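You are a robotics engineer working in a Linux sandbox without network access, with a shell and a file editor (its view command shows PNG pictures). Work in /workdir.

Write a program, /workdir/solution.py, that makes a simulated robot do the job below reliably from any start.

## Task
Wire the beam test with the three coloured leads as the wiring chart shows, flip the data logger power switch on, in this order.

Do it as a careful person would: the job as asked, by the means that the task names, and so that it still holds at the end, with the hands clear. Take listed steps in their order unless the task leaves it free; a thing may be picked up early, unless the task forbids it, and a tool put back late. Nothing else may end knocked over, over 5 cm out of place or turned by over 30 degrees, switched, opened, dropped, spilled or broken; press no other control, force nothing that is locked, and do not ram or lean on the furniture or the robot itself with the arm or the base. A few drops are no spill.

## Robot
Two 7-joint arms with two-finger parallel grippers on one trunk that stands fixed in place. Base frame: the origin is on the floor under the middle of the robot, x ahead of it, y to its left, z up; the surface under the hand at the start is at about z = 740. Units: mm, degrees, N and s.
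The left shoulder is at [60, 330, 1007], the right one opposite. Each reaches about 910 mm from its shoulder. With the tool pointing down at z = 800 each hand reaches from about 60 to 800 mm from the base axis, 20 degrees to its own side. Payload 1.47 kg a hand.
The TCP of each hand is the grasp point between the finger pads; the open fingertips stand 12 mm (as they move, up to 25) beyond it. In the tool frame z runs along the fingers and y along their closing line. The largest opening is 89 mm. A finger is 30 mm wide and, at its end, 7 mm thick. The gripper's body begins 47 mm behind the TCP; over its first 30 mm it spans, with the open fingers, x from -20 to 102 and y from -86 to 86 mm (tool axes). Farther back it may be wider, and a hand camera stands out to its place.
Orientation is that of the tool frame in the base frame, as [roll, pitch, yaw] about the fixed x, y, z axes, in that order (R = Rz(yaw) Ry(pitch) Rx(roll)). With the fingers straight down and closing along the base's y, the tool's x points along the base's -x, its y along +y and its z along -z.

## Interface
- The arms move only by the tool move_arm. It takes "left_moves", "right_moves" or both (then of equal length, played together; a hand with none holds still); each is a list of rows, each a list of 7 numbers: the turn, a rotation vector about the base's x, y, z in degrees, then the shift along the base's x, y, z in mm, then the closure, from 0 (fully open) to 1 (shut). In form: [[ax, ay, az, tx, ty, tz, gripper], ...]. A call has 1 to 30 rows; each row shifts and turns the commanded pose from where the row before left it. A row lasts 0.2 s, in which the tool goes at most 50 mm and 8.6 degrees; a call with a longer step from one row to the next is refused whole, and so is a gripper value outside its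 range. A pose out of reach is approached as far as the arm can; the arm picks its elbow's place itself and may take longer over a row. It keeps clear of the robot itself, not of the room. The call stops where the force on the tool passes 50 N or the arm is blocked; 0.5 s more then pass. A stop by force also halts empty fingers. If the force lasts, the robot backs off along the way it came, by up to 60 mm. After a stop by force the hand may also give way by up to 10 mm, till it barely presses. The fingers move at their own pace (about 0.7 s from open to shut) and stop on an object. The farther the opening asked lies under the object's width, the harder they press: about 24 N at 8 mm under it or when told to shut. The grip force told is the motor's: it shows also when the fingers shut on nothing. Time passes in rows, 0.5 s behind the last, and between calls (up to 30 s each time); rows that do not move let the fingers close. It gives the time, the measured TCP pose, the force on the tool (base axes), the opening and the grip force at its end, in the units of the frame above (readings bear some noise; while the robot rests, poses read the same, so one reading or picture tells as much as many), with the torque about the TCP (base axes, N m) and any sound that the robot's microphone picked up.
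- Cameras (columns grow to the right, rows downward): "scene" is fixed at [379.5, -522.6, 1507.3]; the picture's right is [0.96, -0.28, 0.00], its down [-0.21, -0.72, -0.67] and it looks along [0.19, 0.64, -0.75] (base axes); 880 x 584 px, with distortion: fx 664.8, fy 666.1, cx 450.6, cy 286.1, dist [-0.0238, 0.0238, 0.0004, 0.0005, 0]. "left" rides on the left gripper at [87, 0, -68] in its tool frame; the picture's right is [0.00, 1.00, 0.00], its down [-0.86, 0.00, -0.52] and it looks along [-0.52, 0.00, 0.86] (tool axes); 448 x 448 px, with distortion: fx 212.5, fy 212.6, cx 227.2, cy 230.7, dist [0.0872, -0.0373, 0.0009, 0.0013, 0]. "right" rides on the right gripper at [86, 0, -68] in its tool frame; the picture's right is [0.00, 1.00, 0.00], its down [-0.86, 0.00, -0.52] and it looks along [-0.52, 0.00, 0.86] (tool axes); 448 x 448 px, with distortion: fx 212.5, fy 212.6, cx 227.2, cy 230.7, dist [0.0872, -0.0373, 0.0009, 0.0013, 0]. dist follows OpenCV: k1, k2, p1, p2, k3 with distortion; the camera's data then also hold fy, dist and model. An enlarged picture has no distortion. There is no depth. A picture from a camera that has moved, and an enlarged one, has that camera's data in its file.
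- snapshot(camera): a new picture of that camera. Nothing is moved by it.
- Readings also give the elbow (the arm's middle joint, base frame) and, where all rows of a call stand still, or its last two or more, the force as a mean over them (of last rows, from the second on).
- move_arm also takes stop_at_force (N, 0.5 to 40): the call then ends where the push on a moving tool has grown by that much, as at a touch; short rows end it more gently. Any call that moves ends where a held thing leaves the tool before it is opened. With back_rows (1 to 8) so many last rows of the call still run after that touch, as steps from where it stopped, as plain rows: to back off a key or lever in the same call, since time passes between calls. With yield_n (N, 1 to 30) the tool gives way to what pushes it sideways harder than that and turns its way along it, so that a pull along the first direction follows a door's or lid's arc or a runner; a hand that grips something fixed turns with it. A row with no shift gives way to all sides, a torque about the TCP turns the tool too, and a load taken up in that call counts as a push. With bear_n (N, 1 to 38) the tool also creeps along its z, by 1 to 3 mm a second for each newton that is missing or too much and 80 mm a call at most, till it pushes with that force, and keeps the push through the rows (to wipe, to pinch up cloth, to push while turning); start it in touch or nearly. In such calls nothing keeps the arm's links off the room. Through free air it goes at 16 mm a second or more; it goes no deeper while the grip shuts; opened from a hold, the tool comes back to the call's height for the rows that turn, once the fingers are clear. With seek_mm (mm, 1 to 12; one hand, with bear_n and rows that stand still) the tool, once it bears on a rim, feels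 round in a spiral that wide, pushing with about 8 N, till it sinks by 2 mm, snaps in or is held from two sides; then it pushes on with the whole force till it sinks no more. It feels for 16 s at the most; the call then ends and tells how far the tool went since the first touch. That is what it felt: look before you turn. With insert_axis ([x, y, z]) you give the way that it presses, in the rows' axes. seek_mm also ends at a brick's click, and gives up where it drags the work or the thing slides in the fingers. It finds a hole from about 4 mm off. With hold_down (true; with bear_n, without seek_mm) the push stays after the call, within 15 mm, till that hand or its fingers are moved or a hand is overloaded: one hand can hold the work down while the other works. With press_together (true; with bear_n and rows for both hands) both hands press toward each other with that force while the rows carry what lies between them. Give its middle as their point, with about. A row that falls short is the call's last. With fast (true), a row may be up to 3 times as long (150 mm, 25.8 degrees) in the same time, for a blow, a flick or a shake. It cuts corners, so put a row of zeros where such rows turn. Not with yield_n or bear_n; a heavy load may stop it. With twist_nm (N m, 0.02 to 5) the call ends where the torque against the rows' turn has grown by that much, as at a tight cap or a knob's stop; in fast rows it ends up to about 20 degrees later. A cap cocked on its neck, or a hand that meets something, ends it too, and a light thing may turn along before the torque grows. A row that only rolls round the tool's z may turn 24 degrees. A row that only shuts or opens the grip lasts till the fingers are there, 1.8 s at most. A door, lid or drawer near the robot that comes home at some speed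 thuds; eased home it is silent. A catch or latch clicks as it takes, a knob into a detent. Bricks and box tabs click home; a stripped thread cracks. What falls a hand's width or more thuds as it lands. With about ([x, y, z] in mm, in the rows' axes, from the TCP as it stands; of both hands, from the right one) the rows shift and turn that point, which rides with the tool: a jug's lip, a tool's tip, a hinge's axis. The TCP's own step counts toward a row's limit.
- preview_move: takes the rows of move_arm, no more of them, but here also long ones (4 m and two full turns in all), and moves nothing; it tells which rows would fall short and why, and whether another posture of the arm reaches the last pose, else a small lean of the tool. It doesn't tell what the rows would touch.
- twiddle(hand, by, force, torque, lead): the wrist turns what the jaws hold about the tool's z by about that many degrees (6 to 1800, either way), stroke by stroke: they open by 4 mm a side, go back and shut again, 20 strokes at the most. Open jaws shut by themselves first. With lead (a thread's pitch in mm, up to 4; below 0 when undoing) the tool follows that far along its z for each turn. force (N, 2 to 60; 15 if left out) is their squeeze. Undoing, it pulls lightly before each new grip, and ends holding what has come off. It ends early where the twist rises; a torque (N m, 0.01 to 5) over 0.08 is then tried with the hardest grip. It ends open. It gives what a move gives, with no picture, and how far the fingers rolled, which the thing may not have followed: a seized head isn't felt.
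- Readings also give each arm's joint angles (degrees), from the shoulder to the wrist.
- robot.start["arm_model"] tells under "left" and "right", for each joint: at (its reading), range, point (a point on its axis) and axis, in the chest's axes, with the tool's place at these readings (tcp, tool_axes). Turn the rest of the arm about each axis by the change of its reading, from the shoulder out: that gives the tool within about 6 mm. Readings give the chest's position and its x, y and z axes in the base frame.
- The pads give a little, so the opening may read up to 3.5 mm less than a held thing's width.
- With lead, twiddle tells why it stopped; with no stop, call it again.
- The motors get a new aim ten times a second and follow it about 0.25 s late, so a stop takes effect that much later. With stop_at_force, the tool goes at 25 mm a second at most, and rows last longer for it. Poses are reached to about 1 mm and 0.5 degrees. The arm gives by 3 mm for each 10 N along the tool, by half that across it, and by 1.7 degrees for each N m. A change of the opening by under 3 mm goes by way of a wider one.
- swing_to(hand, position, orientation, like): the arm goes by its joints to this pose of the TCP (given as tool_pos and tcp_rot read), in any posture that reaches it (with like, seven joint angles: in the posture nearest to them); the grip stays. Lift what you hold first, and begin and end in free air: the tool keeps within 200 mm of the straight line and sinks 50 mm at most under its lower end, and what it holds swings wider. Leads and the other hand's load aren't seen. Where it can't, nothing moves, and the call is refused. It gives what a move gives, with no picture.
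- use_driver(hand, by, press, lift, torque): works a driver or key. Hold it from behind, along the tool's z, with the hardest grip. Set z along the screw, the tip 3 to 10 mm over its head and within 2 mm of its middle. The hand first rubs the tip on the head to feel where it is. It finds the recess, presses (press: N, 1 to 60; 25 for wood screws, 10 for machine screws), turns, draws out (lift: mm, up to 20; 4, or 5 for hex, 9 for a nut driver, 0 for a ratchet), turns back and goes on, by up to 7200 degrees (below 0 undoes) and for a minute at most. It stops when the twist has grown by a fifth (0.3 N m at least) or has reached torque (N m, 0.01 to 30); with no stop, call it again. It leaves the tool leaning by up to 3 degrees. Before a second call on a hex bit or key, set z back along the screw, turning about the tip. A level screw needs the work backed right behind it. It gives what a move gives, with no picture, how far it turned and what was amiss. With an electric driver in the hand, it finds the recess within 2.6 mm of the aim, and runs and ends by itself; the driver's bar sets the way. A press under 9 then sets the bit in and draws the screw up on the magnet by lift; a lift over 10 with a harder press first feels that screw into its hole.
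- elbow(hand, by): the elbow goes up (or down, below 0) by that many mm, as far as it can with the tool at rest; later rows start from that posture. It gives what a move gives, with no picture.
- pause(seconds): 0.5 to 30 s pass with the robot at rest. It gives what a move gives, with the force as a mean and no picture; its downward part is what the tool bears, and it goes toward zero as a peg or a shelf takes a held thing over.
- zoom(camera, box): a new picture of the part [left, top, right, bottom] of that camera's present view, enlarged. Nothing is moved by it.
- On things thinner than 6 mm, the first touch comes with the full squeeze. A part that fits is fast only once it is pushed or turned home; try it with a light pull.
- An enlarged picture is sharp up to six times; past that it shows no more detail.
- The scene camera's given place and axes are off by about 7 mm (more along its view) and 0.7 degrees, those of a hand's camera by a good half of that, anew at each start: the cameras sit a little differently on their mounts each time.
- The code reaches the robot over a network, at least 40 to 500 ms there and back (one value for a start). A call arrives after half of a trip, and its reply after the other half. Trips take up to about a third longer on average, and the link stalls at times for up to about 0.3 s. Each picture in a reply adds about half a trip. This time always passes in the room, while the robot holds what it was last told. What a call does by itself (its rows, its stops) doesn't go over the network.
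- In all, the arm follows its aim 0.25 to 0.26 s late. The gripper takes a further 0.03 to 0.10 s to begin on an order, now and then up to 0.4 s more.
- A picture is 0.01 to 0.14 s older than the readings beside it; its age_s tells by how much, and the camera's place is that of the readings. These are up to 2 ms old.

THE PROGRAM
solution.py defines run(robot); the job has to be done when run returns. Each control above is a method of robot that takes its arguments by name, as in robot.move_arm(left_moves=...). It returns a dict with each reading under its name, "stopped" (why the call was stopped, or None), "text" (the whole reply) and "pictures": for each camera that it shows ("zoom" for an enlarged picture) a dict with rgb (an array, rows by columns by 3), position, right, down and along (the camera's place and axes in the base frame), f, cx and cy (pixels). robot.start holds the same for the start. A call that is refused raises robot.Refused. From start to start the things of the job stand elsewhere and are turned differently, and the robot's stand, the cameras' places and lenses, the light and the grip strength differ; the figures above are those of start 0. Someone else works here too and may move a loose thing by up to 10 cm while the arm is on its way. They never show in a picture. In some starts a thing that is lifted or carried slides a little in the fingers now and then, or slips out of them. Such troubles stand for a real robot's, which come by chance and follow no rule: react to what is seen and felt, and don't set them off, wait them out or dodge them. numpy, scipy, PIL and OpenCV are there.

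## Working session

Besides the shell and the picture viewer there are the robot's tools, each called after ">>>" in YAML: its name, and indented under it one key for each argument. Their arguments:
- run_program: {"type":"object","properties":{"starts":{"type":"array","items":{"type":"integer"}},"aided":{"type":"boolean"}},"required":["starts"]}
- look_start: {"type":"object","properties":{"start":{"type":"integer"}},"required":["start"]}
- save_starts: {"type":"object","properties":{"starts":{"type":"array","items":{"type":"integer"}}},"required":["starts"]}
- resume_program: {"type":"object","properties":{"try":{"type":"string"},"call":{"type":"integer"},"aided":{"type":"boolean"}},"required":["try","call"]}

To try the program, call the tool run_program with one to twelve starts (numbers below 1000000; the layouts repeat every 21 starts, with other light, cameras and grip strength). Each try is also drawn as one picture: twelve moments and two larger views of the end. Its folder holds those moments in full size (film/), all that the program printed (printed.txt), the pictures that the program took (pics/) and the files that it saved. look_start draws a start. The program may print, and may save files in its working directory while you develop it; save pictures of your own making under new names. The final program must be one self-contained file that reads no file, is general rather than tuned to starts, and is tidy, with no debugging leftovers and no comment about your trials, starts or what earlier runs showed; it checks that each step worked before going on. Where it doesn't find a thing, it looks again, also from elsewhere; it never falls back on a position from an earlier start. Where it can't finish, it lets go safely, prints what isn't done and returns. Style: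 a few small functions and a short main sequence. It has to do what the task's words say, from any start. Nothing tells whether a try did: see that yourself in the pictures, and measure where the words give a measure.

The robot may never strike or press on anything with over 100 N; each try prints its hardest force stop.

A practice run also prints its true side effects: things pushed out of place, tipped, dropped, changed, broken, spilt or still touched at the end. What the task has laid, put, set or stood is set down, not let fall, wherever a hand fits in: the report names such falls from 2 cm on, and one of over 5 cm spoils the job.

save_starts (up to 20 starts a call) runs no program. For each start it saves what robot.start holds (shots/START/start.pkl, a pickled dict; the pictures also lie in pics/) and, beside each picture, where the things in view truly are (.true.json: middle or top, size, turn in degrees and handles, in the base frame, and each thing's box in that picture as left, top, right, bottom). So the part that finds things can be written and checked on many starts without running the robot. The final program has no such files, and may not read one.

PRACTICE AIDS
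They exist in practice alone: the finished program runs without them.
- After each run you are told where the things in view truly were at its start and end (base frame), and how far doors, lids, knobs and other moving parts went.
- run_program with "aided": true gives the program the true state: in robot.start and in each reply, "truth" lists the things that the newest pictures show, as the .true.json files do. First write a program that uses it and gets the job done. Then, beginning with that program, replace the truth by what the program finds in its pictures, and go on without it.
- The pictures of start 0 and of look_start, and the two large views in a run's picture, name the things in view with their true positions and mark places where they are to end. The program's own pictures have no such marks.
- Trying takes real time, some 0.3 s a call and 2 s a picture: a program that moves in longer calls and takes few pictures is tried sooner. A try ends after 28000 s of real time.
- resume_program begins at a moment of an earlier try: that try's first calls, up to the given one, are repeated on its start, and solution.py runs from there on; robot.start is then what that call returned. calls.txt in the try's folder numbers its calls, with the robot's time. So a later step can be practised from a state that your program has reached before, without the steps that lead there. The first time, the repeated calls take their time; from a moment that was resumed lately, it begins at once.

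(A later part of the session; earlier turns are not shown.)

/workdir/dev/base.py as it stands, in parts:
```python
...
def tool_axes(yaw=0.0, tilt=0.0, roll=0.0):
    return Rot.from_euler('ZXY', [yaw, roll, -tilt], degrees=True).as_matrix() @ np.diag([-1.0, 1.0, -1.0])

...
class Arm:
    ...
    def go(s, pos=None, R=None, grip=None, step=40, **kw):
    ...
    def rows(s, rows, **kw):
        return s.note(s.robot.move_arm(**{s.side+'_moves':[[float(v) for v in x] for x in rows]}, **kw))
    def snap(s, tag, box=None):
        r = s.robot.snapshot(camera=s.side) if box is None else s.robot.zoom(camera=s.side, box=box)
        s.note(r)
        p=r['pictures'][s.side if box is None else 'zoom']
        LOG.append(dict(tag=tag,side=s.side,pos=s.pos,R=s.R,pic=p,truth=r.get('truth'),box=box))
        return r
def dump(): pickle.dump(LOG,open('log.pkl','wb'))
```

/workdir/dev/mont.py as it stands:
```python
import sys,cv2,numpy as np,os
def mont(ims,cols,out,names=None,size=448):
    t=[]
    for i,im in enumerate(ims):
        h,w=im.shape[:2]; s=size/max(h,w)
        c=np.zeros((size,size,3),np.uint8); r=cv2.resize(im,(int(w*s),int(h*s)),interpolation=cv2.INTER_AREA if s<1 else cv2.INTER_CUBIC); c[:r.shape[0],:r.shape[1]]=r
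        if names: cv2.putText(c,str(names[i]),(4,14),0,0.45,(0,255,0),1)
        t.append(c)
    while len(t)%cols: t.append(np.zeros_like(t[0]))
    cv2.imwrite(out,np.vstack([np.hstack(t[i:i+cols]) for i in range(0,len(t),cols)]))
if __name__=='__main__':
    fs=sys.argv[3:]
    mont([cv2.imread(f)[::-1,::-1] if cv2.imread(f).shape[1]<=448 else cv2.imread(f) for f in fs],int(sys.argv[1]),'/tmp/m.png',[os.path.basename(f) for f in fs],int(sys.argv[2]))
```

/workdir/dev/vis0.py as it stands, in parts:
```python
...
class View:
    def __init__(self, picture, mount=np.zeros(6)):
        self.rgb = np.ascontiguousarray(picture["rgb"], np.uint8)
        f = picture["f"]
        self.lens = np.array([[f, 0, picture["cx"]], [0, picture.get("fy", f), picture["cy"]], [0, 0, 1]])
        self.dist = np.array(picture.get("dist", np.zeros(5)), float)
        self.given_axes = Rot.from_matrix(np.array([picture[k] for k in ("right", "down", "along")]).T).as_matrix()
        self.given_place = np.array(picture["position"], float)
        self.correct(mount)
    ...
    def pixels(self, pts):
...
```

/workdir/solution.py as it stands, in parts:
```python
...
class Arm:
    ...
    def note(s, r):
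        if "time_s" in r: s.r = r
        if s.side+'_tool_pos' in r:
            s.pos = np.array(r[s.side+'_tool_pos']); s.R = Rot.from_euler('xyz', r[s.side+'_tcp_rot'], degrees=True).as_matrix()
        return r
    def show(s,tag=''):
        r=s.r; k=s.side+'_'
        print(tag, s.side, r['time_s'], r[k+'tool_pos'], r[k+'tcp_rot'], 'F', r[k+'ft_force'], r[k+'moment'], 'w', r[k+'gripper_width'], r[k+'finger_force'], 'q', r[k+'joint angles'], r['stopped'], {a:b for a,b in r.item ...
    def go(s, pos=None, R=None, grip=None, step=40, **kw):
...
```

>>> resume_program:
  try: "005_start0"
  call: 29
  aided: true

```text
start 0: the program ran to its end; ended at 82 s after 30 calls; force stops 0; side effects: bt red a is still touched; picture: runs/007_start0/film.png
truly, at the start (base frame, mm): red signal lead middle [625.0, 235.0, 755.0]; red plug middle [637.0, 362.0, 759.0], turned -38.0 degrees; red plug middle [638.0, 108.0, 759.0], turned -142.0 degrees; blue signal lead middle [625.0, -105.0, 755.0]; blue plug middle [637.0, 22.0, 759.0], turned -38.0 degrees; blue plug middle [638.0, -232.0, 759.0], turned -142.0 degrees; yellow signal lead middle [546.0, 62.0, 754.0]; yellow plug middle [555.0, 311.0, 759.0], turned 0.0 degrees; yellow plug middle [555.0, -181.0, 759.0], turned 180.0 degrees; data logger power switch middle [686.0, -195.0, 783.0], turned to -0.0 degrees (shut 0.0, open 44.0); beam test board middle [640.0, 65.0, 813.0], turned -90.0 degrees
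truly, at the end (base frame, mm): red signal lead middle [621.0, 157.0, 772.0]; red plug middle [687.0, 246.0, 794.0], turned -90.0 degrees; red plug middle [647.0, 56.0, 759.0], turned -103.0 degrees; blue signal lead middle [628.0, -103.0, 755.0]; blue plug middle [645.0, 22.0, 759.0], turned -43.0 degrees; blue plug middle [639.0, -229.0, 760.0], turned -142.0 degrees; yellow signal lead middle [552.0, 66.0, 754.0]; yellow plug middle [568.0, 315.0, 760.0], turned -1.0 degrees; yellow plug middle [557.0, -177.0, 760.0], turned 179.0 degrees; data logger power switch middle [688.0, -194.0, 783.0], turned to 0.0 degrees (shut 0.0, open 44.0); beam test board middle [648.0, 67.0, 813.0], turned -91.0 degrees; wiring chart middle [890.0, 90.0, 873.0], turned -91.0 degrees; red t-shirt middle [886.0, 435.0, 751.0], its own corners (two of the hem, then the upper outer ends) [[862.0, 555.0, 753.0], [927.0, 553.0, 749.0], [956.0, 467.0, 749.0], [813.0, 468.0, 751.0]], the middle of its top edge [883.0, 560.0, 748.0], 28% lying open
truly, parts that move: data logger power switch turns from 0 (shut) to 44 (open) degrees: -0 at the start, -0 to -0 on the way, 0 at the end
[653.7, 244.8, 817.8] [0.5, 0.0, -0.2] 14.6  []
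    [([661.0, 245.0, 794.0], -89.0, 89)]
[657.2, 245.5, 818.0] [-0.2, 0.3, -0.8] 14.6  []
    [([665.0, 246.0, 794.0], -89.0, 89)]
[660.3, 245.7, 818.3] [-0.3, -1.0, -0.2] 14.6  []
[664.1, 244.9, 818.2] [0.2, -0.7, -0.1] 14.6  []
[666.7, 245.1, 818.1] [-0.3, -0.7, -0.2] 14.6  []
    [([674.0, 245.0, 794.0], -89.0, 89)]
[669.2, 245.1, 817.9] [-0.2, -2.1, 0.9] 14.6  []
[671.8, 244.7, 818.1] [-2.3, -1.1, 0.8] 14.6  []
[674.5, 245.0, 818.0] [-2.3, -1.6, -0.2] 14.6  []
    [([682.0, 245.0, 794.0], -89.0, 89)]
[676.2, 244.9, 818.0] [-4.5, -1.7, 0.8] 14.6  []
[676.8, 245.1, 818.1] [-5.4, -1.4, 1.8] 14.6  []
[679.1, 245.1, 817.9] [-10.0, -0.1, 2.1] 14.6  []
    [([687.0, 245.0, 794.0], -90.0, 90)]
[685.0, 245.8, 817.7] [-7.1, 0.1, 3.2] 14.6  []
[687.1, 245.5, 817.5] [-9.2, 1.1, 3.7] 14.6  []
[688.8, 245.7, 817.5] [-10.2, 0.0, 3.6] 14.6  []
    [([696.0, 246.0, 794.0], -90.0, 90)]
    [([696.0, 246.0, 794.0], -90.0, 90)]
[688.8, 245.7, 817.4] [-5.7, -0.1, 2.5] 14.6  []
[688.7, 245.8, 817.3] [-2.7, -1.0, 0.4] 14.6  []
[688.6, 245.8, 817.2] [3.3, -2.3, -2.7] 14.6  []
[688.6, 245.7, 817.2] [4.1, -2.5, -2.1] 14.6  []
[686.5, 245.9, 817.4] [2.6, -1.7, -1.3] 14.6  []
[684.6, 246.0, 817.6] [2.8, -1.7, -2.6] 14.6  []
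[683.3, 246.3, 817.5] [3.2, -1.7, -1.9] 14.6  []
[679.8, 246.3, 817.8] [-1.1, -2.0, -1.8] 14.6  []
    [([687.0, 246.0, 794.0], -90.0, 90)]
```

```bash
cd /workdir; D=$(ls -d runs/*|tail -1); python3 dev/mont.py 4 360 $D/pics/*zoom.png
```

```text
(no output)
```

View /tmp/m.png

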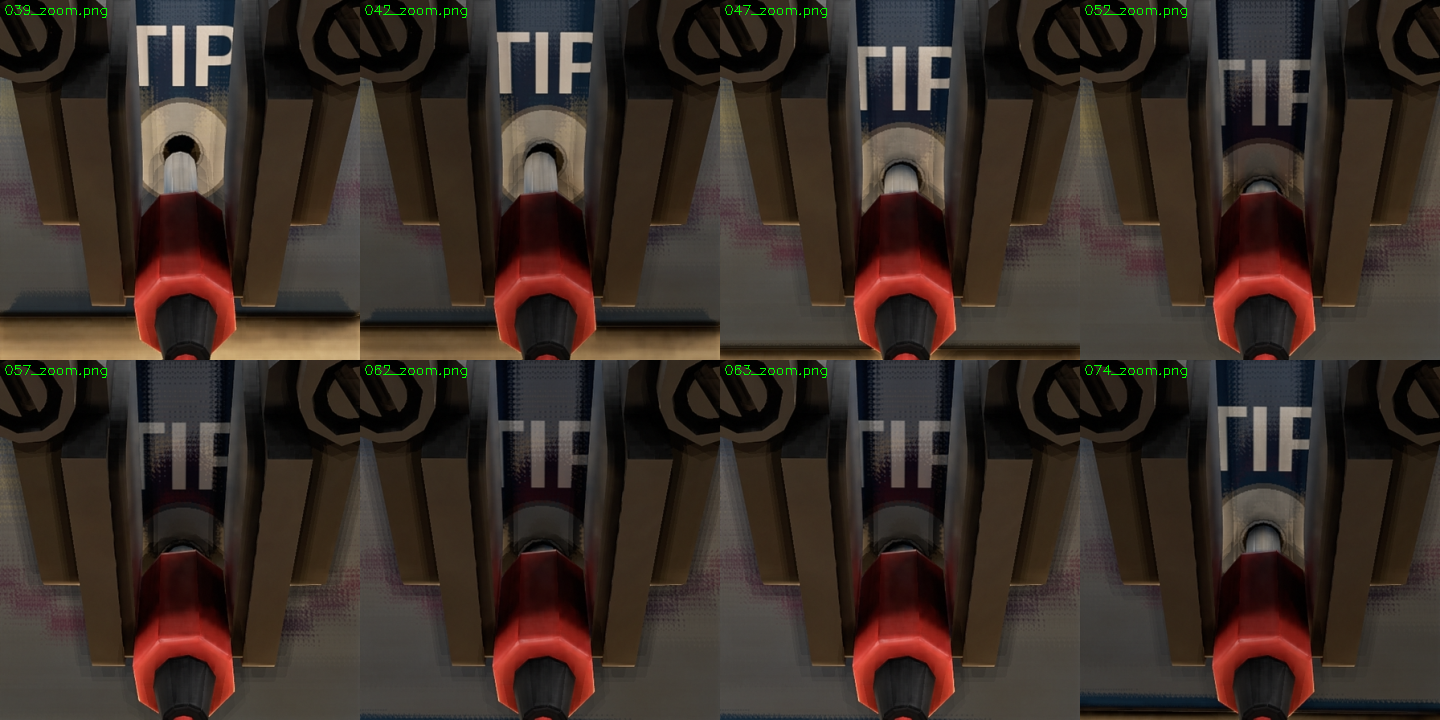

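```bash
cd /workdir/dev; cat > t3.py <<'EOF'
from vis0 import *
L=pickle.load(open('../runs/005_start0/log.pkl','rb'))
M=np.array([ 0.45,0.97,-2.86,-0.26,-0.02,-0.27])
out=[]
for l in (L[1],L[3]):
    v=View(l['pic'],M); c=np.array([555,311,759.5]); a=np.array([0,1,0.]); b=np.cross(a,c-v.place); b/=np.linalg.norm(b)
    s,t=np.meshgrid(np.arange(-45,45,1/16),np.arange(-12,12,1/16))
    px=v.pixels(c+s[...,None]*a+t[...,None]*b).astype(np.float32)
    im=cv2.remap(v.rgb,px[...,0],px[...,1],cv2.INTER_CUBIC)[...,::-1].copy()
    for k in range(-45,45,5): cv2.line(im,((k+45)*16,0),((k+45)*16,400),(0,255,0)); cv2.putText(im,str(k),((k+45)*16+2,14),0,0.5,(255,255,255))
    for k in (-7.5,-3.5,0,3.5,7.5): cv2.line(im,(0,int((k+12)*16)),(2000,int((k+12)*16)),(255,0,0))
    out.append(im)
cv2.imwrite('/tmp/m.png',np.vstack(out))
EOF
python3 t3.py; cd ..;  cat dev/base.py > solution.py; cat >> solution.py <<'EOF'
def plugs(r):
    print('   ',[(t['centre'],t['yaw'],t['tilt']) for t in r['truth'] if t['name']in('red plug','beam test board')])
def brief(A):
    r=A.r; print(r['left_tool_pos'],r['left_ft_force'],r['left_gripper_width'],(r['stopped'] or '')[:60],[l for l in r['text'].split('\n') if not l.startswith(('left_','right_','chest','time','left joints','stopped'))])
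Z=[177,240,277,340]
def run(robot):
    L=Arm(robot,'left'); L.grip=.6
    L.show=lambda t:0
    A=tool_axes(52,10); d=np.array([np.cos(.907),np.sin(.907),0]); c=np.array([637.5,362,759.5])-14.5*d
    g=c-A@[0,0,21.5]
    L.go(g+[0,0,45],A)
    L.go(g+[0,0,8]); L.go(g-[0,0,8],step=2,stop_at_force=3); brief(L); L.go(L.pos+[0,0,2])
    L.go(grip=1); brief(L); plugs(L.snap('z',Z))
    L.go(L.cp+[0,0,36])
    A=tool_axes(0,10); c=np.array([640,245,795])
    L.go([*(c-A@[0,0,21.5])[:2],L.cp[2]],A,step=15); brief(L); plugs(L.snap('z',Z))
    L.rows([[0,0,0,4,0,0,1]]*4+[[0]*6+[1]]*3); brief(L); plugs(L.snap('z',Z))
    for i in range(22):
        L.rows([[0,0,0,.75,0,0,1]]*2+[[0]*6+[1]]*3); brief(L)
        if i%4==3: plugs(L.snap('z',Z))
        if L.r['left_ft_force'][0]<-8.5: break
    plugs(L.snap('z',Z))
    for i in range(5):
        L.rows([[0,0,0,-.75,0,0,1]]*2+[[0]*6+[1]]*3); brief(L)
    plugs(L.snap('z',Z))
    dump()
EOF
sed -n 10,17p runs/005_start0/calls.txt
```

```text
10 12.5 s move_arm
11 15.7 s move_arm
12 17.2 s move_arm
13 20.7 s move_arm
14 21.9 s move_arm
15 24.1 s move_arm
16 24.4 s snapshot
17 24.9 s zoom
```

View /tmp/m.png

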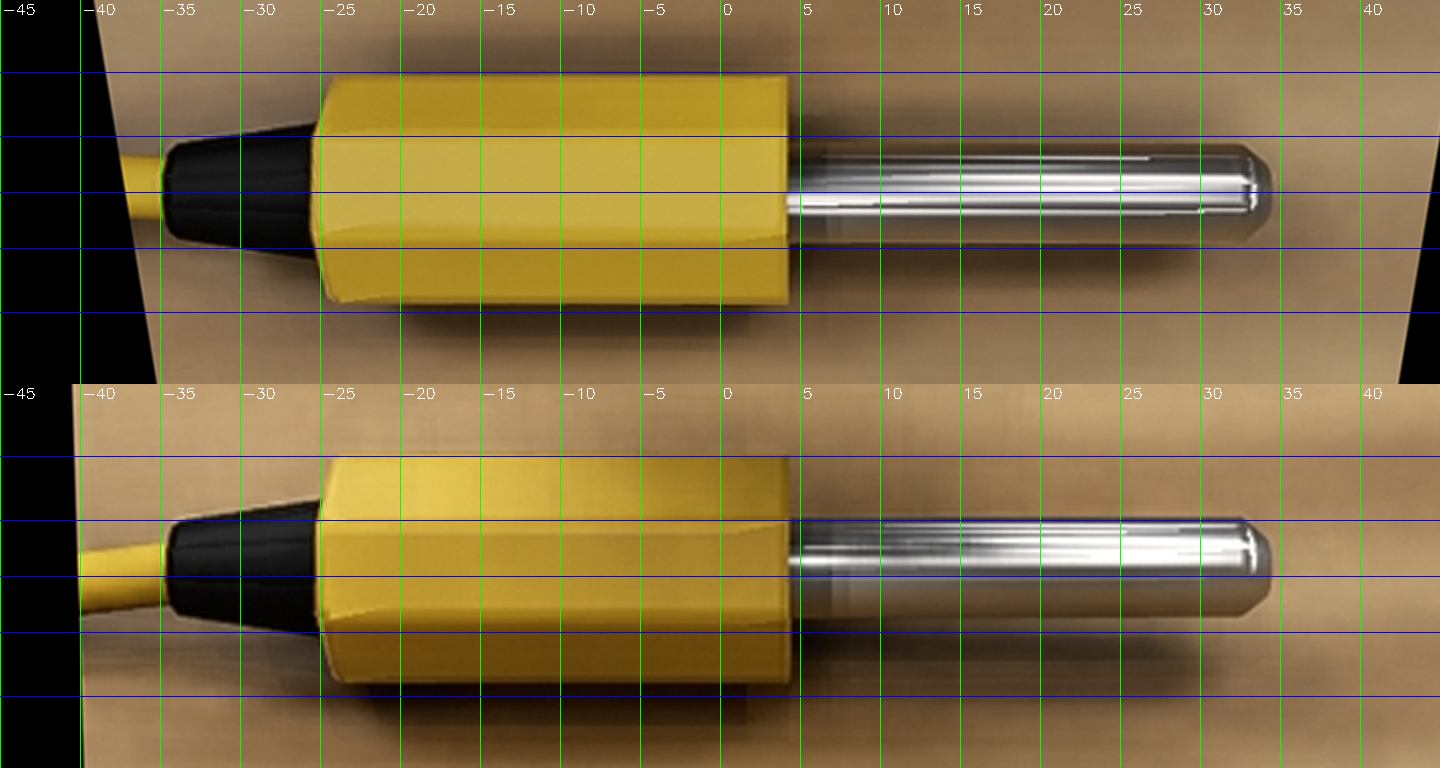

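>>> resume_program:
  try: "005_start0"
  call: 14
  aided: true

```text
start 0: the program ran to its end; ended at 74 s after 34 calls; force stops 0; side effects: bt red a is still touched; picture: runs/008_start0/film.png
truly, at the start (base frame, mm): red signal lead middle [625.0, 235.0, 755.0]; red plug middle [637.0, 362.0, 759.0], turned -38.0 degrees; red plug middle [638.0, 108.0, 759.0], turned -142.0 degrees; blue signal lead middle [625.0, -105.0, 755.0]; blue plug middle [637.0, 22.0, 759.0], turned -38.0 degrees; blue plug middle [638.0, -232.0, 759.0], turned -142.0 degrees; yellow signal lead middle [546.0, 62.0, 754.0]; yellow plug middle [555.0, 311.0, 759.0], turned 0.0 degrees; yellow plug middle [555.0, -181.0, 759.0], turned 180.0 degrees; data logger power switch middle [686.0, -195.0, 783.0], turned to -0.0 degrees (shut 0.0, open 44.0); beam test board middle [640.0, 65.0, 813.0], turned -90.0 degrees
truly, at the end (base frame, mm): red signal lead middle [612.0, 154.0, 768.0]; red plug middle [681.0, 245.0, 793.0], turned -90.0 degrees; red plug middle [638.0, 54.0, 759.0], turned -100.0 degrees; blue signal lead middle [625.0, -105.0, 755.0]; blue plug middle [638.0, 21.0, 759.0], turned -40.0 degrees; blue plug middle [638.0, -232.0, 760.0], turned -142.0 degrees; yellow signal lead middle [546.0, 62.0, 754.0]; yellow plug middle [555.0, 311.0, 760.0], turned 0.0 degrees; yellow plug middle [555.0, -181.0, 760.0], turned 180.0 degrees; data logger power switch middle [686.0, -195.0, 783.0], turned to 0.0 degrees (shut 0.0, open 44.0); beam test board middle [640.0, 65.0, 813.0], turned -90.0 degrees; wiring chart middle [890.0, 90.0, 873.0], turned -91.0 degrees; red t-shirt middle [886.0, 435.0, 751.0], its own corners (two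 of the hem, then the upper outer ends) [[862.0, 555.0, 753.0], [927.0, 553.0, 749.0], [956.0, 467.0, 749.0], [813.0, 468.0, 751.0]], the middle of its top edge [883.0, 560.0, 748.0], 28% lying open
truly, parts that move: data logger power switch turns from 0 (shut) to 44 (open) degrees: -0 at the start, -0 to -0 on the way, 0 at the end
[627.9, 349.4, 778.9] [0.0, 1.1, 1.5] 35.6 stopped in row 8 (left hand): the force on the tool changed  []
[626.5, 348.6, 779.9] [-0.5, 0.1, -0.2] 14.8  []
    [([636.0, 361.0, 759.0], -38.0, 90), ([638.0, 108.0, 760.0], -142.0, 90), ([640.0, 65.0, 813.0], -90.0, 0)]
[634.6, 243.7, 816.9] [0.5, 0.4, -0.4] 14.8  []
    [([650.0, 243.0, 796.0], -91.0, 92), ([638.0, 53.0, 759.0], -94.0, 90), ([640.0, 65.0, 813.0], -90.0, 0)]
[649.9, 243.4, 815.9] [-0.4, -0.7, -0.4] 14.8  []
    [([666.0, 243.0, 795.0], -91.0, 92), ([638.0, 54.0, 759.0], -96.0, 90), ([640.0, 65.0, 813.0], -90.0, 0)]
[652.4, 244.2, 814.6] [-2.7, 0.9, -1.8] 14.8  []
[654.2, 244.5, 814.2] [-2.6, 0.9, -4.1] 14.8  []
[656.7, 244.6, 814.1] [-0.9, 2.8, -3.4] 14.8  []
[657.8, 244.7, 814.1] [-2.2, 1.9, -5.0] 14.8  []
    [([674.0, 245.0, 794.0], -90.0, 92), ([638.0, 54.0, 759.0], -98.0, 90), ([640.0, 65.0, 813.0], -90.0, 0)]
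[659.7, 244.5, 814.0] [-1.9, 2.5, -2.2] 14.8  []
[661.6, 244.5, 813.7] [-3.7, 3.6, -2.8] 14.8  []
[662.2, 244.5, 813.9] [-4.1, 3.1, -3.3] 14.8  []
[663.3, 244.5, 814.1] [-2.6, 1.4, -4.6] 14.8  []
    [([679.0, 245.0, 793.0], -90.0, 91), ([638.0, 54.0, 759.0], -99.0, 90), ([640.0, 65.0, 813.0], -90.0, 0)]
[663.3, 244.5, 814.1] [-3.4, 1.3, -2.6] 14.8  []
[665.7, 244.7, 814.2] [-2.4, 1.8, -3.9] 14.8  []
[667.6, 244.5, 814.1] [-6.6, 3.4, -0.5] 14.8  []
[668.0, 244.5, 814.2] [-7.8, 2.6, -1.9] 14.8  []
    [([684.0, 245.0, 793.0], -90.0, 91), ([638.0, 54.0, 759.0], -100.0, 90), ([640.0, 65.0, 813.0], -90.0, 0)]
[668.8, 244.6, 814.0] [-8.6, 1.8, -0.7] 14.8  []
    [([684.0, 245.0, 793.0], -90.0, 91), ([638.0, 54.0, 759.0], -100.0, 90), ([640.0, 65.0, 813.0], -90.0, 0)]
[668.8, 244.6, 814.0] [-5.1, 2.4, -0.5] 14.8  []
[668.7, 244.7, 813.9] [-0.8, 0.4, -3.1] 14.8  []
[668.7, 244.7, 813.9] [4.7, 0.8, -5.1] 14.8  []
[667.5, 244.7, 814.0] [4.4, -0.2, -5.7] 14.8  []
[665.5, 244.7, 814.1] [2.9, 0.5, -4.5] 14.8  []
    [([681.0, 245.0, 793.0], -90.0, 91), ([638.0, 54.0, 759.0], -100.0, 90), ([640.0, 65.0, 813.0], -90.0, 0)]
```

```bash
cd /workdir; tail -14 runs/008_start0/calls.txt; python3 - <<'EOF'
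s=open('solution.py').read()
s=s[:s.index('def run')]+'''
def run(robot):
    L=Arm(robot,'left'); L.grip=1; R=Arm(robot,'right')
    R.go([500,-100,900],tool_axes(0,10),1)
    R.note(robot.elbow(hand='right',by=-40))
    R.go([670,-50,880],tool_axes(0,10))
    R.go([670,-50,785],tool_axes(0,10))
    R.go([670,-50,770],step=2,stop_at_force=3)
    r=R.rows([[0]*6+[1]]*10,bear_n=30,hold_down=True); R.show()
    for i in range(14):
        L.rows([[0,0,0,.75,0,0,1]]*2+[[0]*6+[1]]*3); brief(L); print(L.r['right_ft_force'],end='')
        if i%3==2: plugs(L.snap('z',Z))
        if L.r['left_ft_force'][0]<-24: break
    plugs(L.snap('z',Z))
    for i in range(10):
        L.rows([[0,0,0,-.75,0,0,1]]*2+[[0]*6+[1]]*3); brief(L)
    plugs(L.snap('z',Z))
    dump()
'''
open('solution.py','w').write(s)
EOF
```

```text
35 54.0 s zoom
36 55.9 s move_arm
37 57.8 s move_arm
38 59.6 s move_arm
39 61.4 s move_arm
40 61.7 s zoom
41 63.7 s move_arm
42 64.0 s zoom
43 66.0 s move_arm
44 67.8 s move_arm
45 69.7 s move_arm
46 71.5 s move_arm
47 73.3 s move_arm
48 73.6 s zoom
```

>>> resume_program:
  try: "008_start0"
  call: 38
  aided: true

```text
start 0: the program ran to its end; ended at 118 s after 36 calls; force stops 0; side effects: bt board is still touched; bt red a is still touched; picture: runs/009_start0/film.png
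truly, at the start (base frame, mm): red signal lead middle [625.0, 235.0, 755.0]; red plug middle [637.0, 362.0, 759.0], turned -38.0 degrees; red plug middle [638.0, 108.0, 759.0], turned -142.0 degrees; blue signal lead middle [625.0, -105.0, 755.0]; blue plug middle [637.0, 22.0, 759.0], turned -38.0 degrees; blue plug middle [638.0, -232.0, 759.0], turned -142.0 degrees; yellow signal lead middle [546.0, 62.0, 754.0]; yellow plug middle [555.0, 311.0, 759.0], turned 0.0 degrees; yellow plug middle [555.0, -181.0, 759.0], turned 180.0 degrees; data logger power switch middle [686.0, -195.0, 783.0], turned to -0.0 degrees (shut 0.0, open 44.0); beam test board middle [640.0, 65.0, 813.0], turned -90.0 degrees
truly, at the end (base frame, mm): red signal lead middle [623.0, 157.0, 769.0]; red plug middle [693.0, 245.0, 794.0], turned -90.0 degrees; red plug middle [643.0, 56.0, 759.0], turned -106.0 degrees; blue signal lead middle [627.0, -104.0, 755.0]; blue plug middle [642.0, 21.0, 759.0], turned -42.0 degrees; blue plug middle [639.0, -231.0, 760.0], turned -142.0 degrees; yellow signal lead middle [549.0, 63.0, 754.0]; yellow plug middle [562.0, 313.0, 760.0], turned -1.0 degrees; yellow plug middle [557.0, -179.0, 760.0], turned 180.0 degrees; data logger power switch middle [688.0, -195.0, 783.0], turned to 0.0 degrees (shut 0.0, open 44.0); beam test board middle [645.0, 66.0, 813.0], turned -91.0 degrees; wiring chart middle [890.0, 90.0, 873.0], turned -91.0 degrees; red t-shirt middle [886.0, 435.0, 751.0], its own corners (two of the hem, then the upper outer ends) [[862.0, 555.0, 753.0], [927.0, 553.0, 749.0], [956.0, 467.0, 749.0], [813.0, 468.0, 751.0]], the middle of its top edge [883.0, 560.0, 748.0], 28% lying open; folded blue t-shirt middle [842.0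, -399.0, 779.0], turned 91.0 degrees; shirt board middle [845.0, -400.0, 744.0], turned -90.0 degrees; folded blue t-shirt middle [849.0, -404.0, 758.0], turned 89.0 degrees
truly, parts that move: data logger power switch turns from 0 (shut) to 44 (open) degrees: -0 at the start, -0 to -0 on the way, 0 at the end
ed pose now lies on the row's line, as far along as the tool got {'stopped in row 5 (right hand)': "the force on the tool changed by as much as was asked; the commanded pose now lies on the row's line, as far along as the tool got"}
 right 71.7 [675.3, -47.1, 778.5] [179.9, 9.8, -179.9] F [-12.9, -4.7, 30.6] [-0.13, 0.7, 0.01] w 0.2 17.4 q [48.0, 52.2, -30.6, 81.1, 27.3, 45.1, -168.8] None {}
[669.0, 244.7, 814.9] [-1.4, 0.0, -1.3] 14.9  []
[-12.7, -4.6, 28.9][669.2, 244.6, 815.1] [-6.9, 1.6, 0.8] 14.9  []
[-14.0, -3.7, 28.9][670.9, 244.6, 815.0] [-8.1, 1.9, 0.3] 14.9  []
[-12.0, -4.0, 28.7]    [([686.0, 245.0, 794.0], -89.0, 89), ([639.0, 57.0, 759.0], -106.0, 90), ([641.0, 65.0, 813.0], -90.0, 0)]
[671.0, 244.6, 815.0] [-9.8, 3.1, 1.3] 14.9  []
[-12.4, -3.1, 29.1][673.3, 244.5, 815.2] [-9.1, 2.9, 1.4] 14.9  []
[-9.7, -3.4, 27.3][675.2, 244.8, 814.9] [-9.6, 0.9, 2.7] 14.9  []
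[-6.9, -1.2, 27.6]    [([691.0, 245.0, 794.0], -89.0, 89), ([642.0, 56.0, 759.0], -106.0, 90), ([643.0, 66.0, 813.0], -90.0, 0)]
[675.3, 244.7, 815.0] [-10.3, 2.1, 1.2] 14.9  []
[-8.2, -2.1, 26.7][677.4, 244.7, 815.0] [-10.3, 3.6, 1.8] 14.9  []
[-5.5, -2.1, 27.8][680.1, 244.7, 815.2] [-10.3, 4.4, 1.4] 14.9  []
[-5.8, -2.6, 28.4]    [([695.0, 245.0, 794.0], -89.0, 89), ([643.0, 57.0, 759.0], -106.0, 90), ([645.0, 66.0, 813.0], -91.0, 0)]
[681.7, 245.0, 815.0] [-10.3, 3.9, 1.9] 14.9  []
[-6.4, -1.9, 28.3][682.5, 244.8, 814.8] [-9.9, 4.1, 2.3] 14.9  []
[-5.9, -1.8, 28.1][684.9, 244.7, 814.7] [-9.2, 4.8, 0.1] 14.9  []
[-6.2, -1.1, 27.9]    [([700.0, 245.0, 794.0], -89.0, 89), ([643.0, 56.0, 759.0], -106.0, 90), ([645.0, 66.0, 813.0], -91.0, 0)]
[686.6, 244.8, 815.0] [-10.8, 2.6, 1.3] 14.9  ['heard: snap']
[-5.6, -0.8, 27.6][687.3, 244.8, 814.8] [-12.5, 3.6, 2.1] 14.9  []
[-5.8, -2.4, 28.2]    [([703.0, 245.0, 794.0], -89.0, 89), ([643.0, 56.0, 759.0], -106.0, 90), ([645.0, 66.0, 813.0], -91.0, 0)]
[687.3, 244.9, 814.7] [-4.7, 2.3, -0.5] 14.9  []
[687.3, 245.0, 814.6] [-2.8, -0.4, -2.1] 14.9  []
[687.2, 245.0, 814.5] [4.8, 0.1, -3.3] 14.9  []
[687.1, 245.0, 814.4] [7.9, -1.3, -4.7] 14.9  []
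[686.1, 245.1, 814.5] [8.8, -1.5, -4.0] 14.9  []
[685.2, 245.0, 814.6] [9.4, -0.9, -4.3] 14.9  []
[683.8, 245.0, 814.5] [8.8, -1.4, -2.7] 14.9  []
[682.0, 245.1, 814.5] [7.8, -1.1, -5.9] 14.9  []
[679.9, 245.0, 814.5] [9.7, -1.7, -5.5] 14.9  []
[677.6, 245.2, 814.8] [9.0, -1.9, -5.6] 14.9  []
    [([693.0, 245.0, 794.0], -90.0, 90), ([643.0, 56.0, 759.0], -106.0, 90), ([645.0, 66.0, 813.0], -91.0, 0)]
```

```bash
cd /workdir; cat > dev/main.py <<'EOF'
"""Wire the beam test as its chart shows, then switch the data logger on."""
from itertools import combinations

import cv2
import numpy as np
from scipy.optimize import least_squares
from scipy.spatial.transform import Rotation

SOCKETS = {"FORCE": 260, "TIP": 180, "IN": 66, "OUT": -6, "CH 1": -105, "CH 2": -155, "CH 3": -205}
RING_RADIUS = 10.4
DECK, LYING, BOX_TOP = -43.0, -35.5, 45.0
SWITCH = np.array([0.0, -266.0, -12.0])
TIP, SHOULDER, GRIP_BACK = 44.5, 14.5, 4.0
PADS = np.array([0.0, 0.0, 21.5])
TILT = 10
OPEN, AJAR, SHUT = 0.0, 0.65, 1.0
POSTURE = [-55, 35, 65, 130, -60, 45, -130]
UP = np.array([0.0, 0.0, 1.0])


class Trouble(Exception):
    """A step did not work."""


def unit(v):
    return v / np.linalg.norm(v, axis=-1, keepdims=True)


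def direction(yaw, pitch=0.0):
    yaw, pitch = np.broadcast_arrays(np.radians(yaw), np.radians(pitch))
    return np.stack([np.cos(yaw) * np.cos(pitch), np.sin(yaw) * np.cos(pitch), np.sin(pitch)], -1)


def wrap(angle):
    return (angle + 180) % 360 - 180


def tool_axes(yaw, tilt=TILT, roll=0.0):
    turn = Rotation.from_euler("ZXY", [yaw, roll, -tilt], degrees=True)
    return turn.as_matrix() @ np.diag([-1.0, 1.0, -1.0])


class View:
    def __init__(self, picture, mount):
        self.rgb = np.ascontiguousarray(picture["rgb"], np.uint8)
        f = picture["f"]
        self.lens = np.array([[f, 0, picture["cx"]], [0, picture.get("fy", f), picture["cy"]], [0, 0, 1.0]])
        self.dist = np.array(picture.get("dist", np.zeros(5)), float)
        self.given_place = np.array(picture["position"], float)
        self.given_axes = np.array([picture[k] for k in ("right", "down", "along")], float).T
        self.correct(mount)

    def correct(self, mount):
        self.place = self.given_place + self.given_axes @ mount[:3]
        self.axes = self.given_axes @ Rotation.from_rotvec(mount[3:], degrees=True).as_matrix()
        return self

    def rays(self, pixels):
        flat = cv2.undistortPoints(np.array(pixels, float).reshape(-1, 1, 2), self.lens, self.dist)[:, 0]
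        return unit(np.c_[flat, np.ones(len(flat))] @ self.axes.T)

    def pixels(self, points):
        local = (points - self.place) @ self.axes
        depth = np.maximum(local[..., 2], 1e-3)
        x, y = np.clip(local[..., 0] / depth, -1.2, 1.2), np.clip(local[..., 1] / depth, -1.2, 1.2)
        k1, k2, p1, p2, k3 = self.dist
        r2 = x * x + y * y
        gain = 1 + r2 * (k1 + r2 * (k2 + r2 * k3))
        u = x * gain + 2 * p1 * x * y + p2 * (r2 + 2 * x * x)
        v = y * gain + 2 * p2 * x * y + p1 * (r2 + 2 * y * y)
        return np.stack([u, v], -1) * self.lens.diagonal()[:2] + self.lens[:2, 2]


class Hand:
    def __init__(self, robot, side):
        self.robot, self.side = robot, side
        self.outward = 1 if side == "left" else -1
        self.closure = OPEN
        self.mount = np.zeros(6)
        self.read(robot.start)
        self.rest_view = View(robot.start["pictures"][side], self.mount)
        self.rest_pose = self.place, self.axes

    def read(self, reply):
        self.reply = reply
        self.axes = Rotation.from_euler("xyz", reply[self.side + "_tcp_rot"], degrees=True).as_matrix()
        self.place = reply[self.side + "_tool_pos"] + self.axes @ PADS
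        self.force = np.array(reply[self.side + "_ft_force"])
        self.width = reply[self.side + "_gripper_width"]

    def play(self, steps, **options):
        rows = [[*map(float, step), self.closure] for step in steps]
        self.read(self.robot.move_arm(**{self.side + "_moves": rows}, **options))
        if "out of reach" in self.reply["text"]:
            raise Trouble(f"the {self.side} hand cannot reach its aim")
        if self.reply["stopped"] and not options:
            raise Trouble(self.reply["stopped"])

    def steps(self, poses, stride, swing=8.0):
        place, axes, steps = self.place, self.axes, []
        for goal, goal_axes in poses:
            turn = Rotation.from_matrix(goal_axes @ axes.T).as_rotvec(degrees=True)
            shift = (goal - goal_axes @ PADS) - (place - axes @ PADS)
            count = int(max(np.linalg.norm(shift) / stride, np.linalg.norm(turn) / swing)) + 1
            steps += [np.r_[turn, shift] / count] * count
            place, axes = goal, goal_axes
        return steps

    def go(self, *poses, stride=30):
        steps = self.steps(poses, stride) + [np.zeros(6)]
        for first in range(0, len(steps), 30):
            self.play(steps[first:first + 30])

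    def reaches(self, *poses):
        rows = [[*map(float, step), self.closure] for step in self.steps(poses, 100, 25)]
        text = self.robot.preview_move(**{self.side + "_moves": rows})["text"]
        print("PREVIEW", text)
        return "short by" not in text

    def shift(self, by, stride=5):
        count = int(np.linalg.norm(by) / stride) + 1
        self.play([np.r_[0, 0, 0, by / count]] * count + [np.zeros(6)] * 3)

    def feel(self, by, force, stride=2):
        count = min(int(np.linalg.norm(by) / stride) + 1, 30)
        self.play([np.r_[0, 0, 0, by / count]] * count, stop_at_force=force)
        return bool(self.reply["stopped"])

    def grip(self, closure):
        self.closure = closure
        self.play([np.zeros(6)] * 2)

    def park(self):
        self.closure = OPEN
        self.go((np.array([470.0, 300 * self.outward, 940]), tool_axes(0)))

    def spread_elbow(self):
        turn = Rotation.from_matrix(tool_axes(0)).as_euler("xyz", degrees=True).tolist()
        self.read(self.robot.swing_to(hand=self.side, position=[470, 300 * self.outward, 980], orientation=turn, like=POSTURE))

    def look(self):
        return View(self.robot.snapshot(camera=self.side)["pictures"][self.side], self.mount)

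    def zoom(self, point, radius):
        place, axes = self.rest_pose
        view = self.rest_view.correct(self.mount)
        point = place + axes @ self.axes.T @ (point - self.place)
        size = view.rgb.shape[0]
        half = np.clip(view.lens[0, 0] * radius / np.linalg.norm(point - view.place), size / 12, size / 2 - 1)
        middle = np.clip(view.pixels(point), half, size - half)
        box = [int(v) for v in (*(middle - half), *(middle + half))]
        return View(self.robot.zoom(camera=self.side, box=box)["pictures"]["zoom"], self.mount)


class Board:
    def __init__(self, pose):
        self.set(pose)

    def set(self, pose):
        self.pose = np.array(pose, float)
        self.yaw = self.pose[3]
        self.axes = Rotation.from_euler("z", self.yaw, degrees=True).as_matrix()
        self.inward, self.leftward = self.axes.T[:2]
        self.sockets = np.array([self.at(0, y, 0) for y in SOCKETS.values()])

    def at(self, x, y, z):
        return self.pose[:3] + np.stack(np.broadcast_arrays(x, y, z), -1) @ self.axes.T

    def local(self, point):
        return (point - self.pose[:3]) @ self.axes


def outline_ellipse(view, outline, facing):
    rays = view.rays(outline) @ facing
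    flat = (1000 * rays[:, 1:] / np.maximum(rays[:, :1], 0.05)).astype(np.float32)
    middle, size, _ = cv2.fitEllipse(flat)
    filled = cv2.contourArea(flat) / (np.pi / 4 * size[0] * size[1] + 1e-9)
    return np.array(middle) / 1000, np.ptp(flat[:, 1]) / 2000, abs(filled - 1) < 0.02 and min(size) > 0.6 * max(size)


def find_rings(view, yaw=0.0):
    facing = Rotation.from_euler("z", yaw, degrees=True).as_matrix()
    grey = cv2.resize(cv2.cvtColor(view.rgb, cv2.COLOR_RGB2GRAY), None, fx=3, fy=3, interpolation=cv2.INTER_CUBIC)
    found = []
    for level in range(40, 245, 10):
        outlines, tree = cv2.findContours((grey > level).astype(np.uint8), cv2.RETR_CCOMP, cv2.CHAIN_APPROX_NONE)
        for index, outline in enumerate(outlines):
            hole = tree[0, index, 2]
            if hole < 0 or not 50 < len(outline) < 900 or len(outlines[hole]) < 10:
                continue
            if cv2.contourArea(outline) < 0.95 * cv2.contourArea(cv2.convexHull(outline)):
                continue
            middle, radius, is_round = outline_ellipse(view, (outline - 1) / 3, facing)
            hole_middle, hole_radius, _ = outline_ellipse(view, (outlines[hole] - 1) / 3, facing)
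            if is_round and 0.2 * radius < hole_radius < 0.5 * radius and np.linalg.norm(middle - hole_middle) < 0.08 * radius:
                found.append([*middle, radius])
    found, rings = np.array(found), []
    while len(found):
        same = np.linalg.norm(found[:, :2] - found[0, :2], axis=1) < found[0, 2]
        y, z, radius = np.median(found[same], axis=0)
        if same.sum() > 1:
            rings.append(view.place + facing @ [1, y, z] * RING_RADIUS / radius)
        found = found[~same]
    return np.array(rings).reshape(-1, 3)


def match_rings(view, rings, board, within):
    sights = board.sockets - view.place
    ranges = np.linalg.norm(rings - view.place, axis=1)
    miss = np.linalg.norm(np.cross(unit(rings - view.place)[:, None], sights), axis=2)
    ring, socket = np.nonzero((miss < within) & (abs(ranges[:, None] / np.linalg.norm(sights, axis=1) - 1) < 0.15))
    return socket, view.pixels(rings[ring])


def recognise_board(view):
    rings = find_rings(view)
    rings = rings[np.argsort(-rings[:, 1])]
    best, most = None, 3
    for a, b in combinations(rings - view.place, 2):
        b = b * a[2] / b[2]
        yaw = np.degrees(np.arctan2(b[0] - a[0], a[1] - b[1]))
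        for left, right in combinations(SOCKETS.values(), 2):
            scale = (left - right) / np.linalg.norm(a - b)
            if abs(scale - 1) < 0.15:
                board = Board([*(view.place + scale * a - left * unit(a - b)), yaw])
                count = len(match_rings(view, rings, board, 3)[0])
                if count > most:
                    best, most = board, count
    return best


def adjust(board, sightings, mount, mount_spread):
    start = np.r_[board.pose, mount]
    spread = np.r_[20, 20, 20 if mount_spread > 0.1 else 0.5, 5, np.repeat([4, 0.4], 3) * mount_spread]

    def misses(change):
        x = start + change * spread
        sockets = Board(x[:4]).sockets
        seen = [(view.correct(x[4:]).pixels(sockets[which]) - pixels).ravel() for view, which, pixels in sightings]
        return np.r_[np.concatenate(seen) / 0.2, change]

    fit = least_squares(misses, np.zeros(10), loss="soft_l1")
    x = start + fit.x * spread
    print("ADJUST", x.round(2), [len(s[1]) for s in sightings], "rms %.2f" % (0.2 * fit.fun[:-10].std()))
    board.set(x[:4])
    return x[4:]


def find_board(hands):
    for x, y, z, tilt in ((500, 150, 900, 40), (450, 120, 950, 35), (520, 280, 900, 40)):
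        for hand in hands:
            hand.go((np.array([x, y * hand.outward, z]), tool_axes(-10 * hand.outward, tilt)))
            board = recognise_board(hand.look())
            if board:
                return board
            hand.park()
    raise Trouble("the board's sockets were not found")


def calibrate(hand, board):
    sightings = []
    for x, y, z, yaw, tilt, roll in ((-130, 130, 90, 0, 45, 0), (-90, 190, 45, -15, 15, 0), (-100, 130, 60, 10, 25, 22),
                                     (-100, 130, 60, 10, 25, -22), (-100, 70, 45, 45, 20, 0), (-65, 130, 40, 0, 10, 0)):
        side = hand.outward
        hand.go((board.at(x, y * side, z), tool_axes(board.yaw + yaw * side, tilt, roll * side)))
        view = hand.look()
        sightings.append((view, *match_rings(view, find_rings(view, board.yaw), board, 20)))
    hand.mount = adjust(board, sightings, hand.mount, 1)


def track_board(hand, board, view):
    which, pixels = match_rings(view, find_rings(view, board.yaw), board, 15)
    if len(which) > 1:
        adjust(board, [(view, which, pixels)], hand.mount, 0.001)


def read_chart(hand, board):
    hand.go((board.at(-100, 60 * hand.outward, 150), tool_axes(board.yaw, 55)))
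    hand.look()
    hand.zoom(board.at(190, 25, 130), 230)
    return {"red": ("TIP", "IN"), "blue": ("OUT", "CH 2"), "yellow": ("FORCE", "CH 1")}


def survey(hand, board, y):
    hand.closure = OPEN
    hand.go((board.at(-150, y, 110), tool_axes(board.yaw, 20)))
    view = hand.look()
    track_board(hand, board, view)
    return view


def grasp_pose(plug, yaw, height=0):
    return plug[:3] - GRIP_BACK * direction(plug[3]) + height * UP, tool_axes(yaw)


def pick(hand, board, colour, plug):
    for slant in (0, 8, 16, 24):
        if hand.reaches(grasp_pose(plug, plug[3] + (slant - 4) * hand.outward, 60), grasp_pose(plug, plug[3] + (slant - 4) * hand.outward)):
            break
    slant *= hand.outward
    hand.closure = AJAR
    hand.go(grasp_pose(plug, plug[3] + slant, 90), grasp_pose(plug, plug[3] + slant, 55))
    plug = fit_lying(hand.zoom(plug[:3], 50), colour, plug)
    hand.go(grasp_pose(plug, plug[3] + slant, 18), stride=15)
    hand.feel(grasp_pose(plug, plug[3] + slant, -5)[0] - hand.place, 3)
    print("TOUCH", board.local(hand.place).round(1))
    hand.shift(1.5 * UP)
    hand.grip(SHUT)
    if not 11 < hand.width < 18:
        raise Trouble("missed")


def steady(hand, board, y):
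    spot = board.at(25, 75 if hand.side == "left" else min(-110, y - 200), BOX_TOP)
    axes = tool_axes(board.yaw, 15)
    hand.closure = SHUT
    hand.go((spot + 70 * UP - 30 * board.inward, axes), (spot + 15 * UP, axes))
    hand.feel(-35 * UP, 4)
    print("TOP", board.local(hand.place).round(1))
    wanted = 25 * UP + 5 * board.inward
    for _ in range(4):
        hand.shift((hand.force - wanted) * [0.2, 0.2, 0.25])


def plug_in(hand, helper, board, colour, y):
    plug = find_plug(survey(hand, board, np.clip(y, -190, 200)), board, colour, y)
    pick(hand, board, colour, plug)
    axes = tool_axes(board.yaw)
    here = board.local(hand.place)
    hand.go((hand.place + 36 * UP, hand.axes), (board.at(-100, (here[1] + y) / 2, 1), tool_axes(board.yaw + wrap(plug[3] - board.yaw) / 2)), (board.at(-100, y, 1), axes), stride=15)
    held = fit_held(hand.zoom(hand.place + 8 * board.inward, 30), colour, np.r_[hand.place + GRIP_BACK * board.inward, board.yaw, 0])
    hand.go((board.at(-60, y, 0), axes), stride=15)
    held = fit_held(hand.zoom(hand.place + 8 * board.inward, 30), colour, np.r_[hand.place + GRIP_BACK * board.inward, board.yaw, 0])
    tip = held[:3] + TIP * direction(*held[3:]) - hand.place
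    hand.shift(board.at(-4, y, 0) - tip - hand.place)
    hand.feel(board.at(14, y, 0) - tip - hand.place, 6, 1.5)
    print("DEPTH", board.local(hand.place + tip).round(1))
    steady(helper, board, y)
    hand.feel(board.inward * (35 - board.local(hand.place + tip)[0]), 14, 1)
    print("DEPTH", board.local(hand.place + tip).round(1))
    hand.shift(board.inward * (hand.force @ board.inward) * 0.2)
    hand.grip(0.72)
    helper.go((helper.place + 60 * UP, helper.axes))
    helper.park()
    hand.go((hand.place + 50 * UP - 10 * board.inward, hand.axes), stride=15)
    hand.zoom(board.at(-SHOULDER, y, 0), 40)
    hand.go((hand.place + 50 * UP - 40 * board.inward, hand.axes))


def switch_on(hand, board):
    survey(hand, board, -200)
    axes = tool_axes(board.yaw)
    hand.closure = SHUT
    start = board.at(*(SWITCH + [-32, 34, -4]))
    hand.go((start + 70 * UP, axes))
    hand.zoom(board.at(*SWITCH), 60)
    hand.go((start, axes), stride=10)
    hand.feel(-30 * board.leftward, 8, 1)
    print("SW", board.local(hand.place).round(1))
    hand.go((start, axes), (start + 70 * UP, axes), stride=15)
    hand.zoom(board.at(*SWITCH), 60)


def run(robot):
    left, right = hands = Hand(robot, "left"), Hand(robot, "right")
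    for hand in hands:
        hand.spread_elbow()
    board = find_board(hands)
    calibrate(left, board)
    read_chart(left, board)
    left.park()
    calibrate(right, board)
    right.park()
    for colour, socket in (("red", "IN"), ("red", "TIP"), ("blue", "OUT"), ("blue", "CH 2"), ("yellow", "FORCE"), ("yellow", "CH 1")):
        print("=====", colour, socket)
        hand, helper = hands if SOCKETS[socket] > -50 else hands[::-1]
        helper.park()
        plug_in(hand, helper, board, colour, SOCKETS[socket])
    switch_on(right, board)
    right.park()
EOF
cat > dev/dbg.py <<'EOF'


# ---------------------------------------------------------------- development wrapper
import pickle as _pickle, sys as _sys
_LOG = []
_TRUTH = [None]
class _Spy:
    def __init__(s, robot): s._r = robot; s.start = robot.start; s.Refused = robot.Refused; s.n = 0
    def __getattr__(s, name):
        def call(**kw):
            r = getattr(s._r, name)(**kw); s.n += 1
            f = _sys._getframe(1); names = []; hand = f.f_locals.get('self')
            while f and f.f_code.co_name != 'run': names.append(f.f_code.co_name); f = f.f_back
            tag = '<'.join([n for n in names if n != 'play'][:3])
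            if name in ('snapshot', 'zoom'):
                _TRUTH[0] = r.get('truth')
                p = dict(list(r['pictures'].values())[0]); p['rgb'] = cv2.imencode('.png', p['rgb'])[1]
                _LOG.append(dict(n=s.n, tag=tag, pic=p, truth=r.get('truth'), side=hand.side, mount=hand.mount.copy(), place=hand.place, axes=hand.axes, board=_B[0].pose.copy() if _B else None))
                print(s.n, name, tag, [(t['name'][0], *map(int, t['centre']), int(t['yaw']) + 90, t['tilt'] - 90) for t in r.get('truth') or [] if 'plug' in t['name'] or 'test board' in t['name']])
            elif 'time_s' in r:
                k = hand.side + '_'
                extra = [l[:150] for l in r['text'].split('\n') if not l.startswith(('left_', 'right_', 'chest', 'time_s', 'left joints', 'right joints'))]
                print(s.n, r['time_s'], hand.side[0].upper(), tag, r[k + 'tool_pos'], round(wrap(r[k + 'tcp_rot'][2] - 180)), 'F', r[k + 'ft_force'], 'w', r[k + 'gripper_width'], 'q', [round(v) for v in r[k + 'joint angles']], *[e.replace('the force on the tool changed by as much as was asked', 'TOUCH').split('; the commanded')[0] for e in extra])
            return r
        return call
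_B = []
_find_board = find_board
def find_board(*a):
    b = _find_board(*a); _B[:] = _B or [b]; return b
_run = run
def run(robot):
    try: _run(_Spy(robot))
    finally:
        _pickle.dump(_LOG, open('log.pkl', 'wb'))
        print(('.' * 99 + '\n') * 32, end='')
EOF
cat > dev/aid.py <<'EOF'

def _plugs(colour):
    out = []
    for t in _TRUTH[0]:
        if t['name'] == colour + ' plug':
            yaw, pitch = wrap(t['yaw'] + 90), t['tilt'] - 90
            out.append(np.r_[t['centre'] - 10.5 * direction(yaw, pitch), yaw, pitch])
    return out
def find_plug(view, board, colour, y):
    return min([p for p in _plugs(colour) if p[2] < 780], key=lambda p: abs(board.local(p[:3])[1] - y))
def fit_lying(view, colour, guess):
    return min(_plugs(colour) or [guess], key=lambda p: np.linalg.norm(p[:3] - guess[:3]))
fit_held = fit_lying
EOF
cat dev/main.py dev/dbg.py dev/aid.py > solution.py
```

```text
(no output)
```

>>> run_program:
  starts: [0]
  aided: true

```text
start 0: the program ran to its end; ended at 422 s after 223 calls; force stops 0; side effects: none; picture: runs/010_start0/film.png
truly, at the start (base frame, mm): red signal lead middle [625.0, 235.0, 755.0]; red plug middle [637.0, 362.0, 759.0], turned -38.0 degrees; red plug middle [638.0, 108.0, 759.0], turned -142.0 degrees; blue signal lead middle [625.0, -105.0, 755.0]; blue plug middle [637.0, 22.0, 759.0], turned -38.0 degrees; blue plug middle [638.0, -232.0, 759.0], turned -142.0 degrees; yellow signal lead middle [546.0, 62.0, 754.0]; yellow plug middle [555.0, 311.0, 759.0], turned 0.0 degrees; yellow plug middle [555.0, -181.0, 759.0], turned 180.0 degrees; data logger power switch middle [686.0, -195.0, 783.0], turned to -0.0 degrees (shut 0.0, open 44.0); beam test board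 middle [640.0, 65.0, 813.0], turned -90.0 degrees
truly, at the end (base frame, mm): red signal lead middle [661.0, 190.0, 776.0]; red plug middle [697.0, 245.0, 794.0], turned -90.0 degrees; red plug middle [697.0, 131.0, 794.0], turned -90.0 degrees; blue signal lead middle [652.0, -14.0, 782.0]; blue plug middle [688.0, 59.0, 794.0], turned -90.0 degrees; blue plug middle [697.0, -90.0, 794.0], turned -90.0 degrees; yellow signal lead middle [594.0, 134.0, 770.0]; yellow plug middle [685.0, 325.0, 794.0], turned -90.0 degrees; yellow plug middle [697.0, -40.0, 794.0], turned -90.0 degrees; data logger power switch middle [686.0, -203.0, 783.0], turned to 29.3 degrees (shut 0.0, open 44.0); beam test board middle [641.0, 65.0, 813.0], turned -90.0 degrees; folded blue t-shirt middle [842.0, -399.0, 779.0], turned 91.0 degrees; green t-shirt middle [860.0, -399.0, 801.0], its own corners (two of the hem, then the upper outer ends) [[740.0, -423.0, 802.0], [742.0, -358.0, 799.0], [828.0, -329.0, 799.0], [827.0, -472.0, 801.0]], the middle of its top edge [734.0, -402.0, 797.0], 27% lying open; folded blue t-shirt middle [849.0, -404.0, 758.0], turned 89.0 degrees; shirt board middle [845.0, -400.0, 744.0], turned -90.0 degrees
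truly, parts that move: data logger power switch turns from 0 (shut) to 44 (open) degrees: -0 at the start, -0 to 44 on the way, 29.3 at the end
...................................................................................................
...................................................................................................
...................................................................................................
...................................................................................................
...................................................................................................
...................................................................................................
...................................................................................................
...................................................................................................
...................................................................................................
...................................................................................................
...................................................................................................
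...................................................................................................
...................................................................................................
...................................................................................................
...................................................................................................
...................................................................................................
...................................................................................................
...................................................................................................
...................................................................................................
...................................................................................................
...................................................................................................
...................................................................................................
...................................................................................................
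...................................................................................................
...................................................................................................
```

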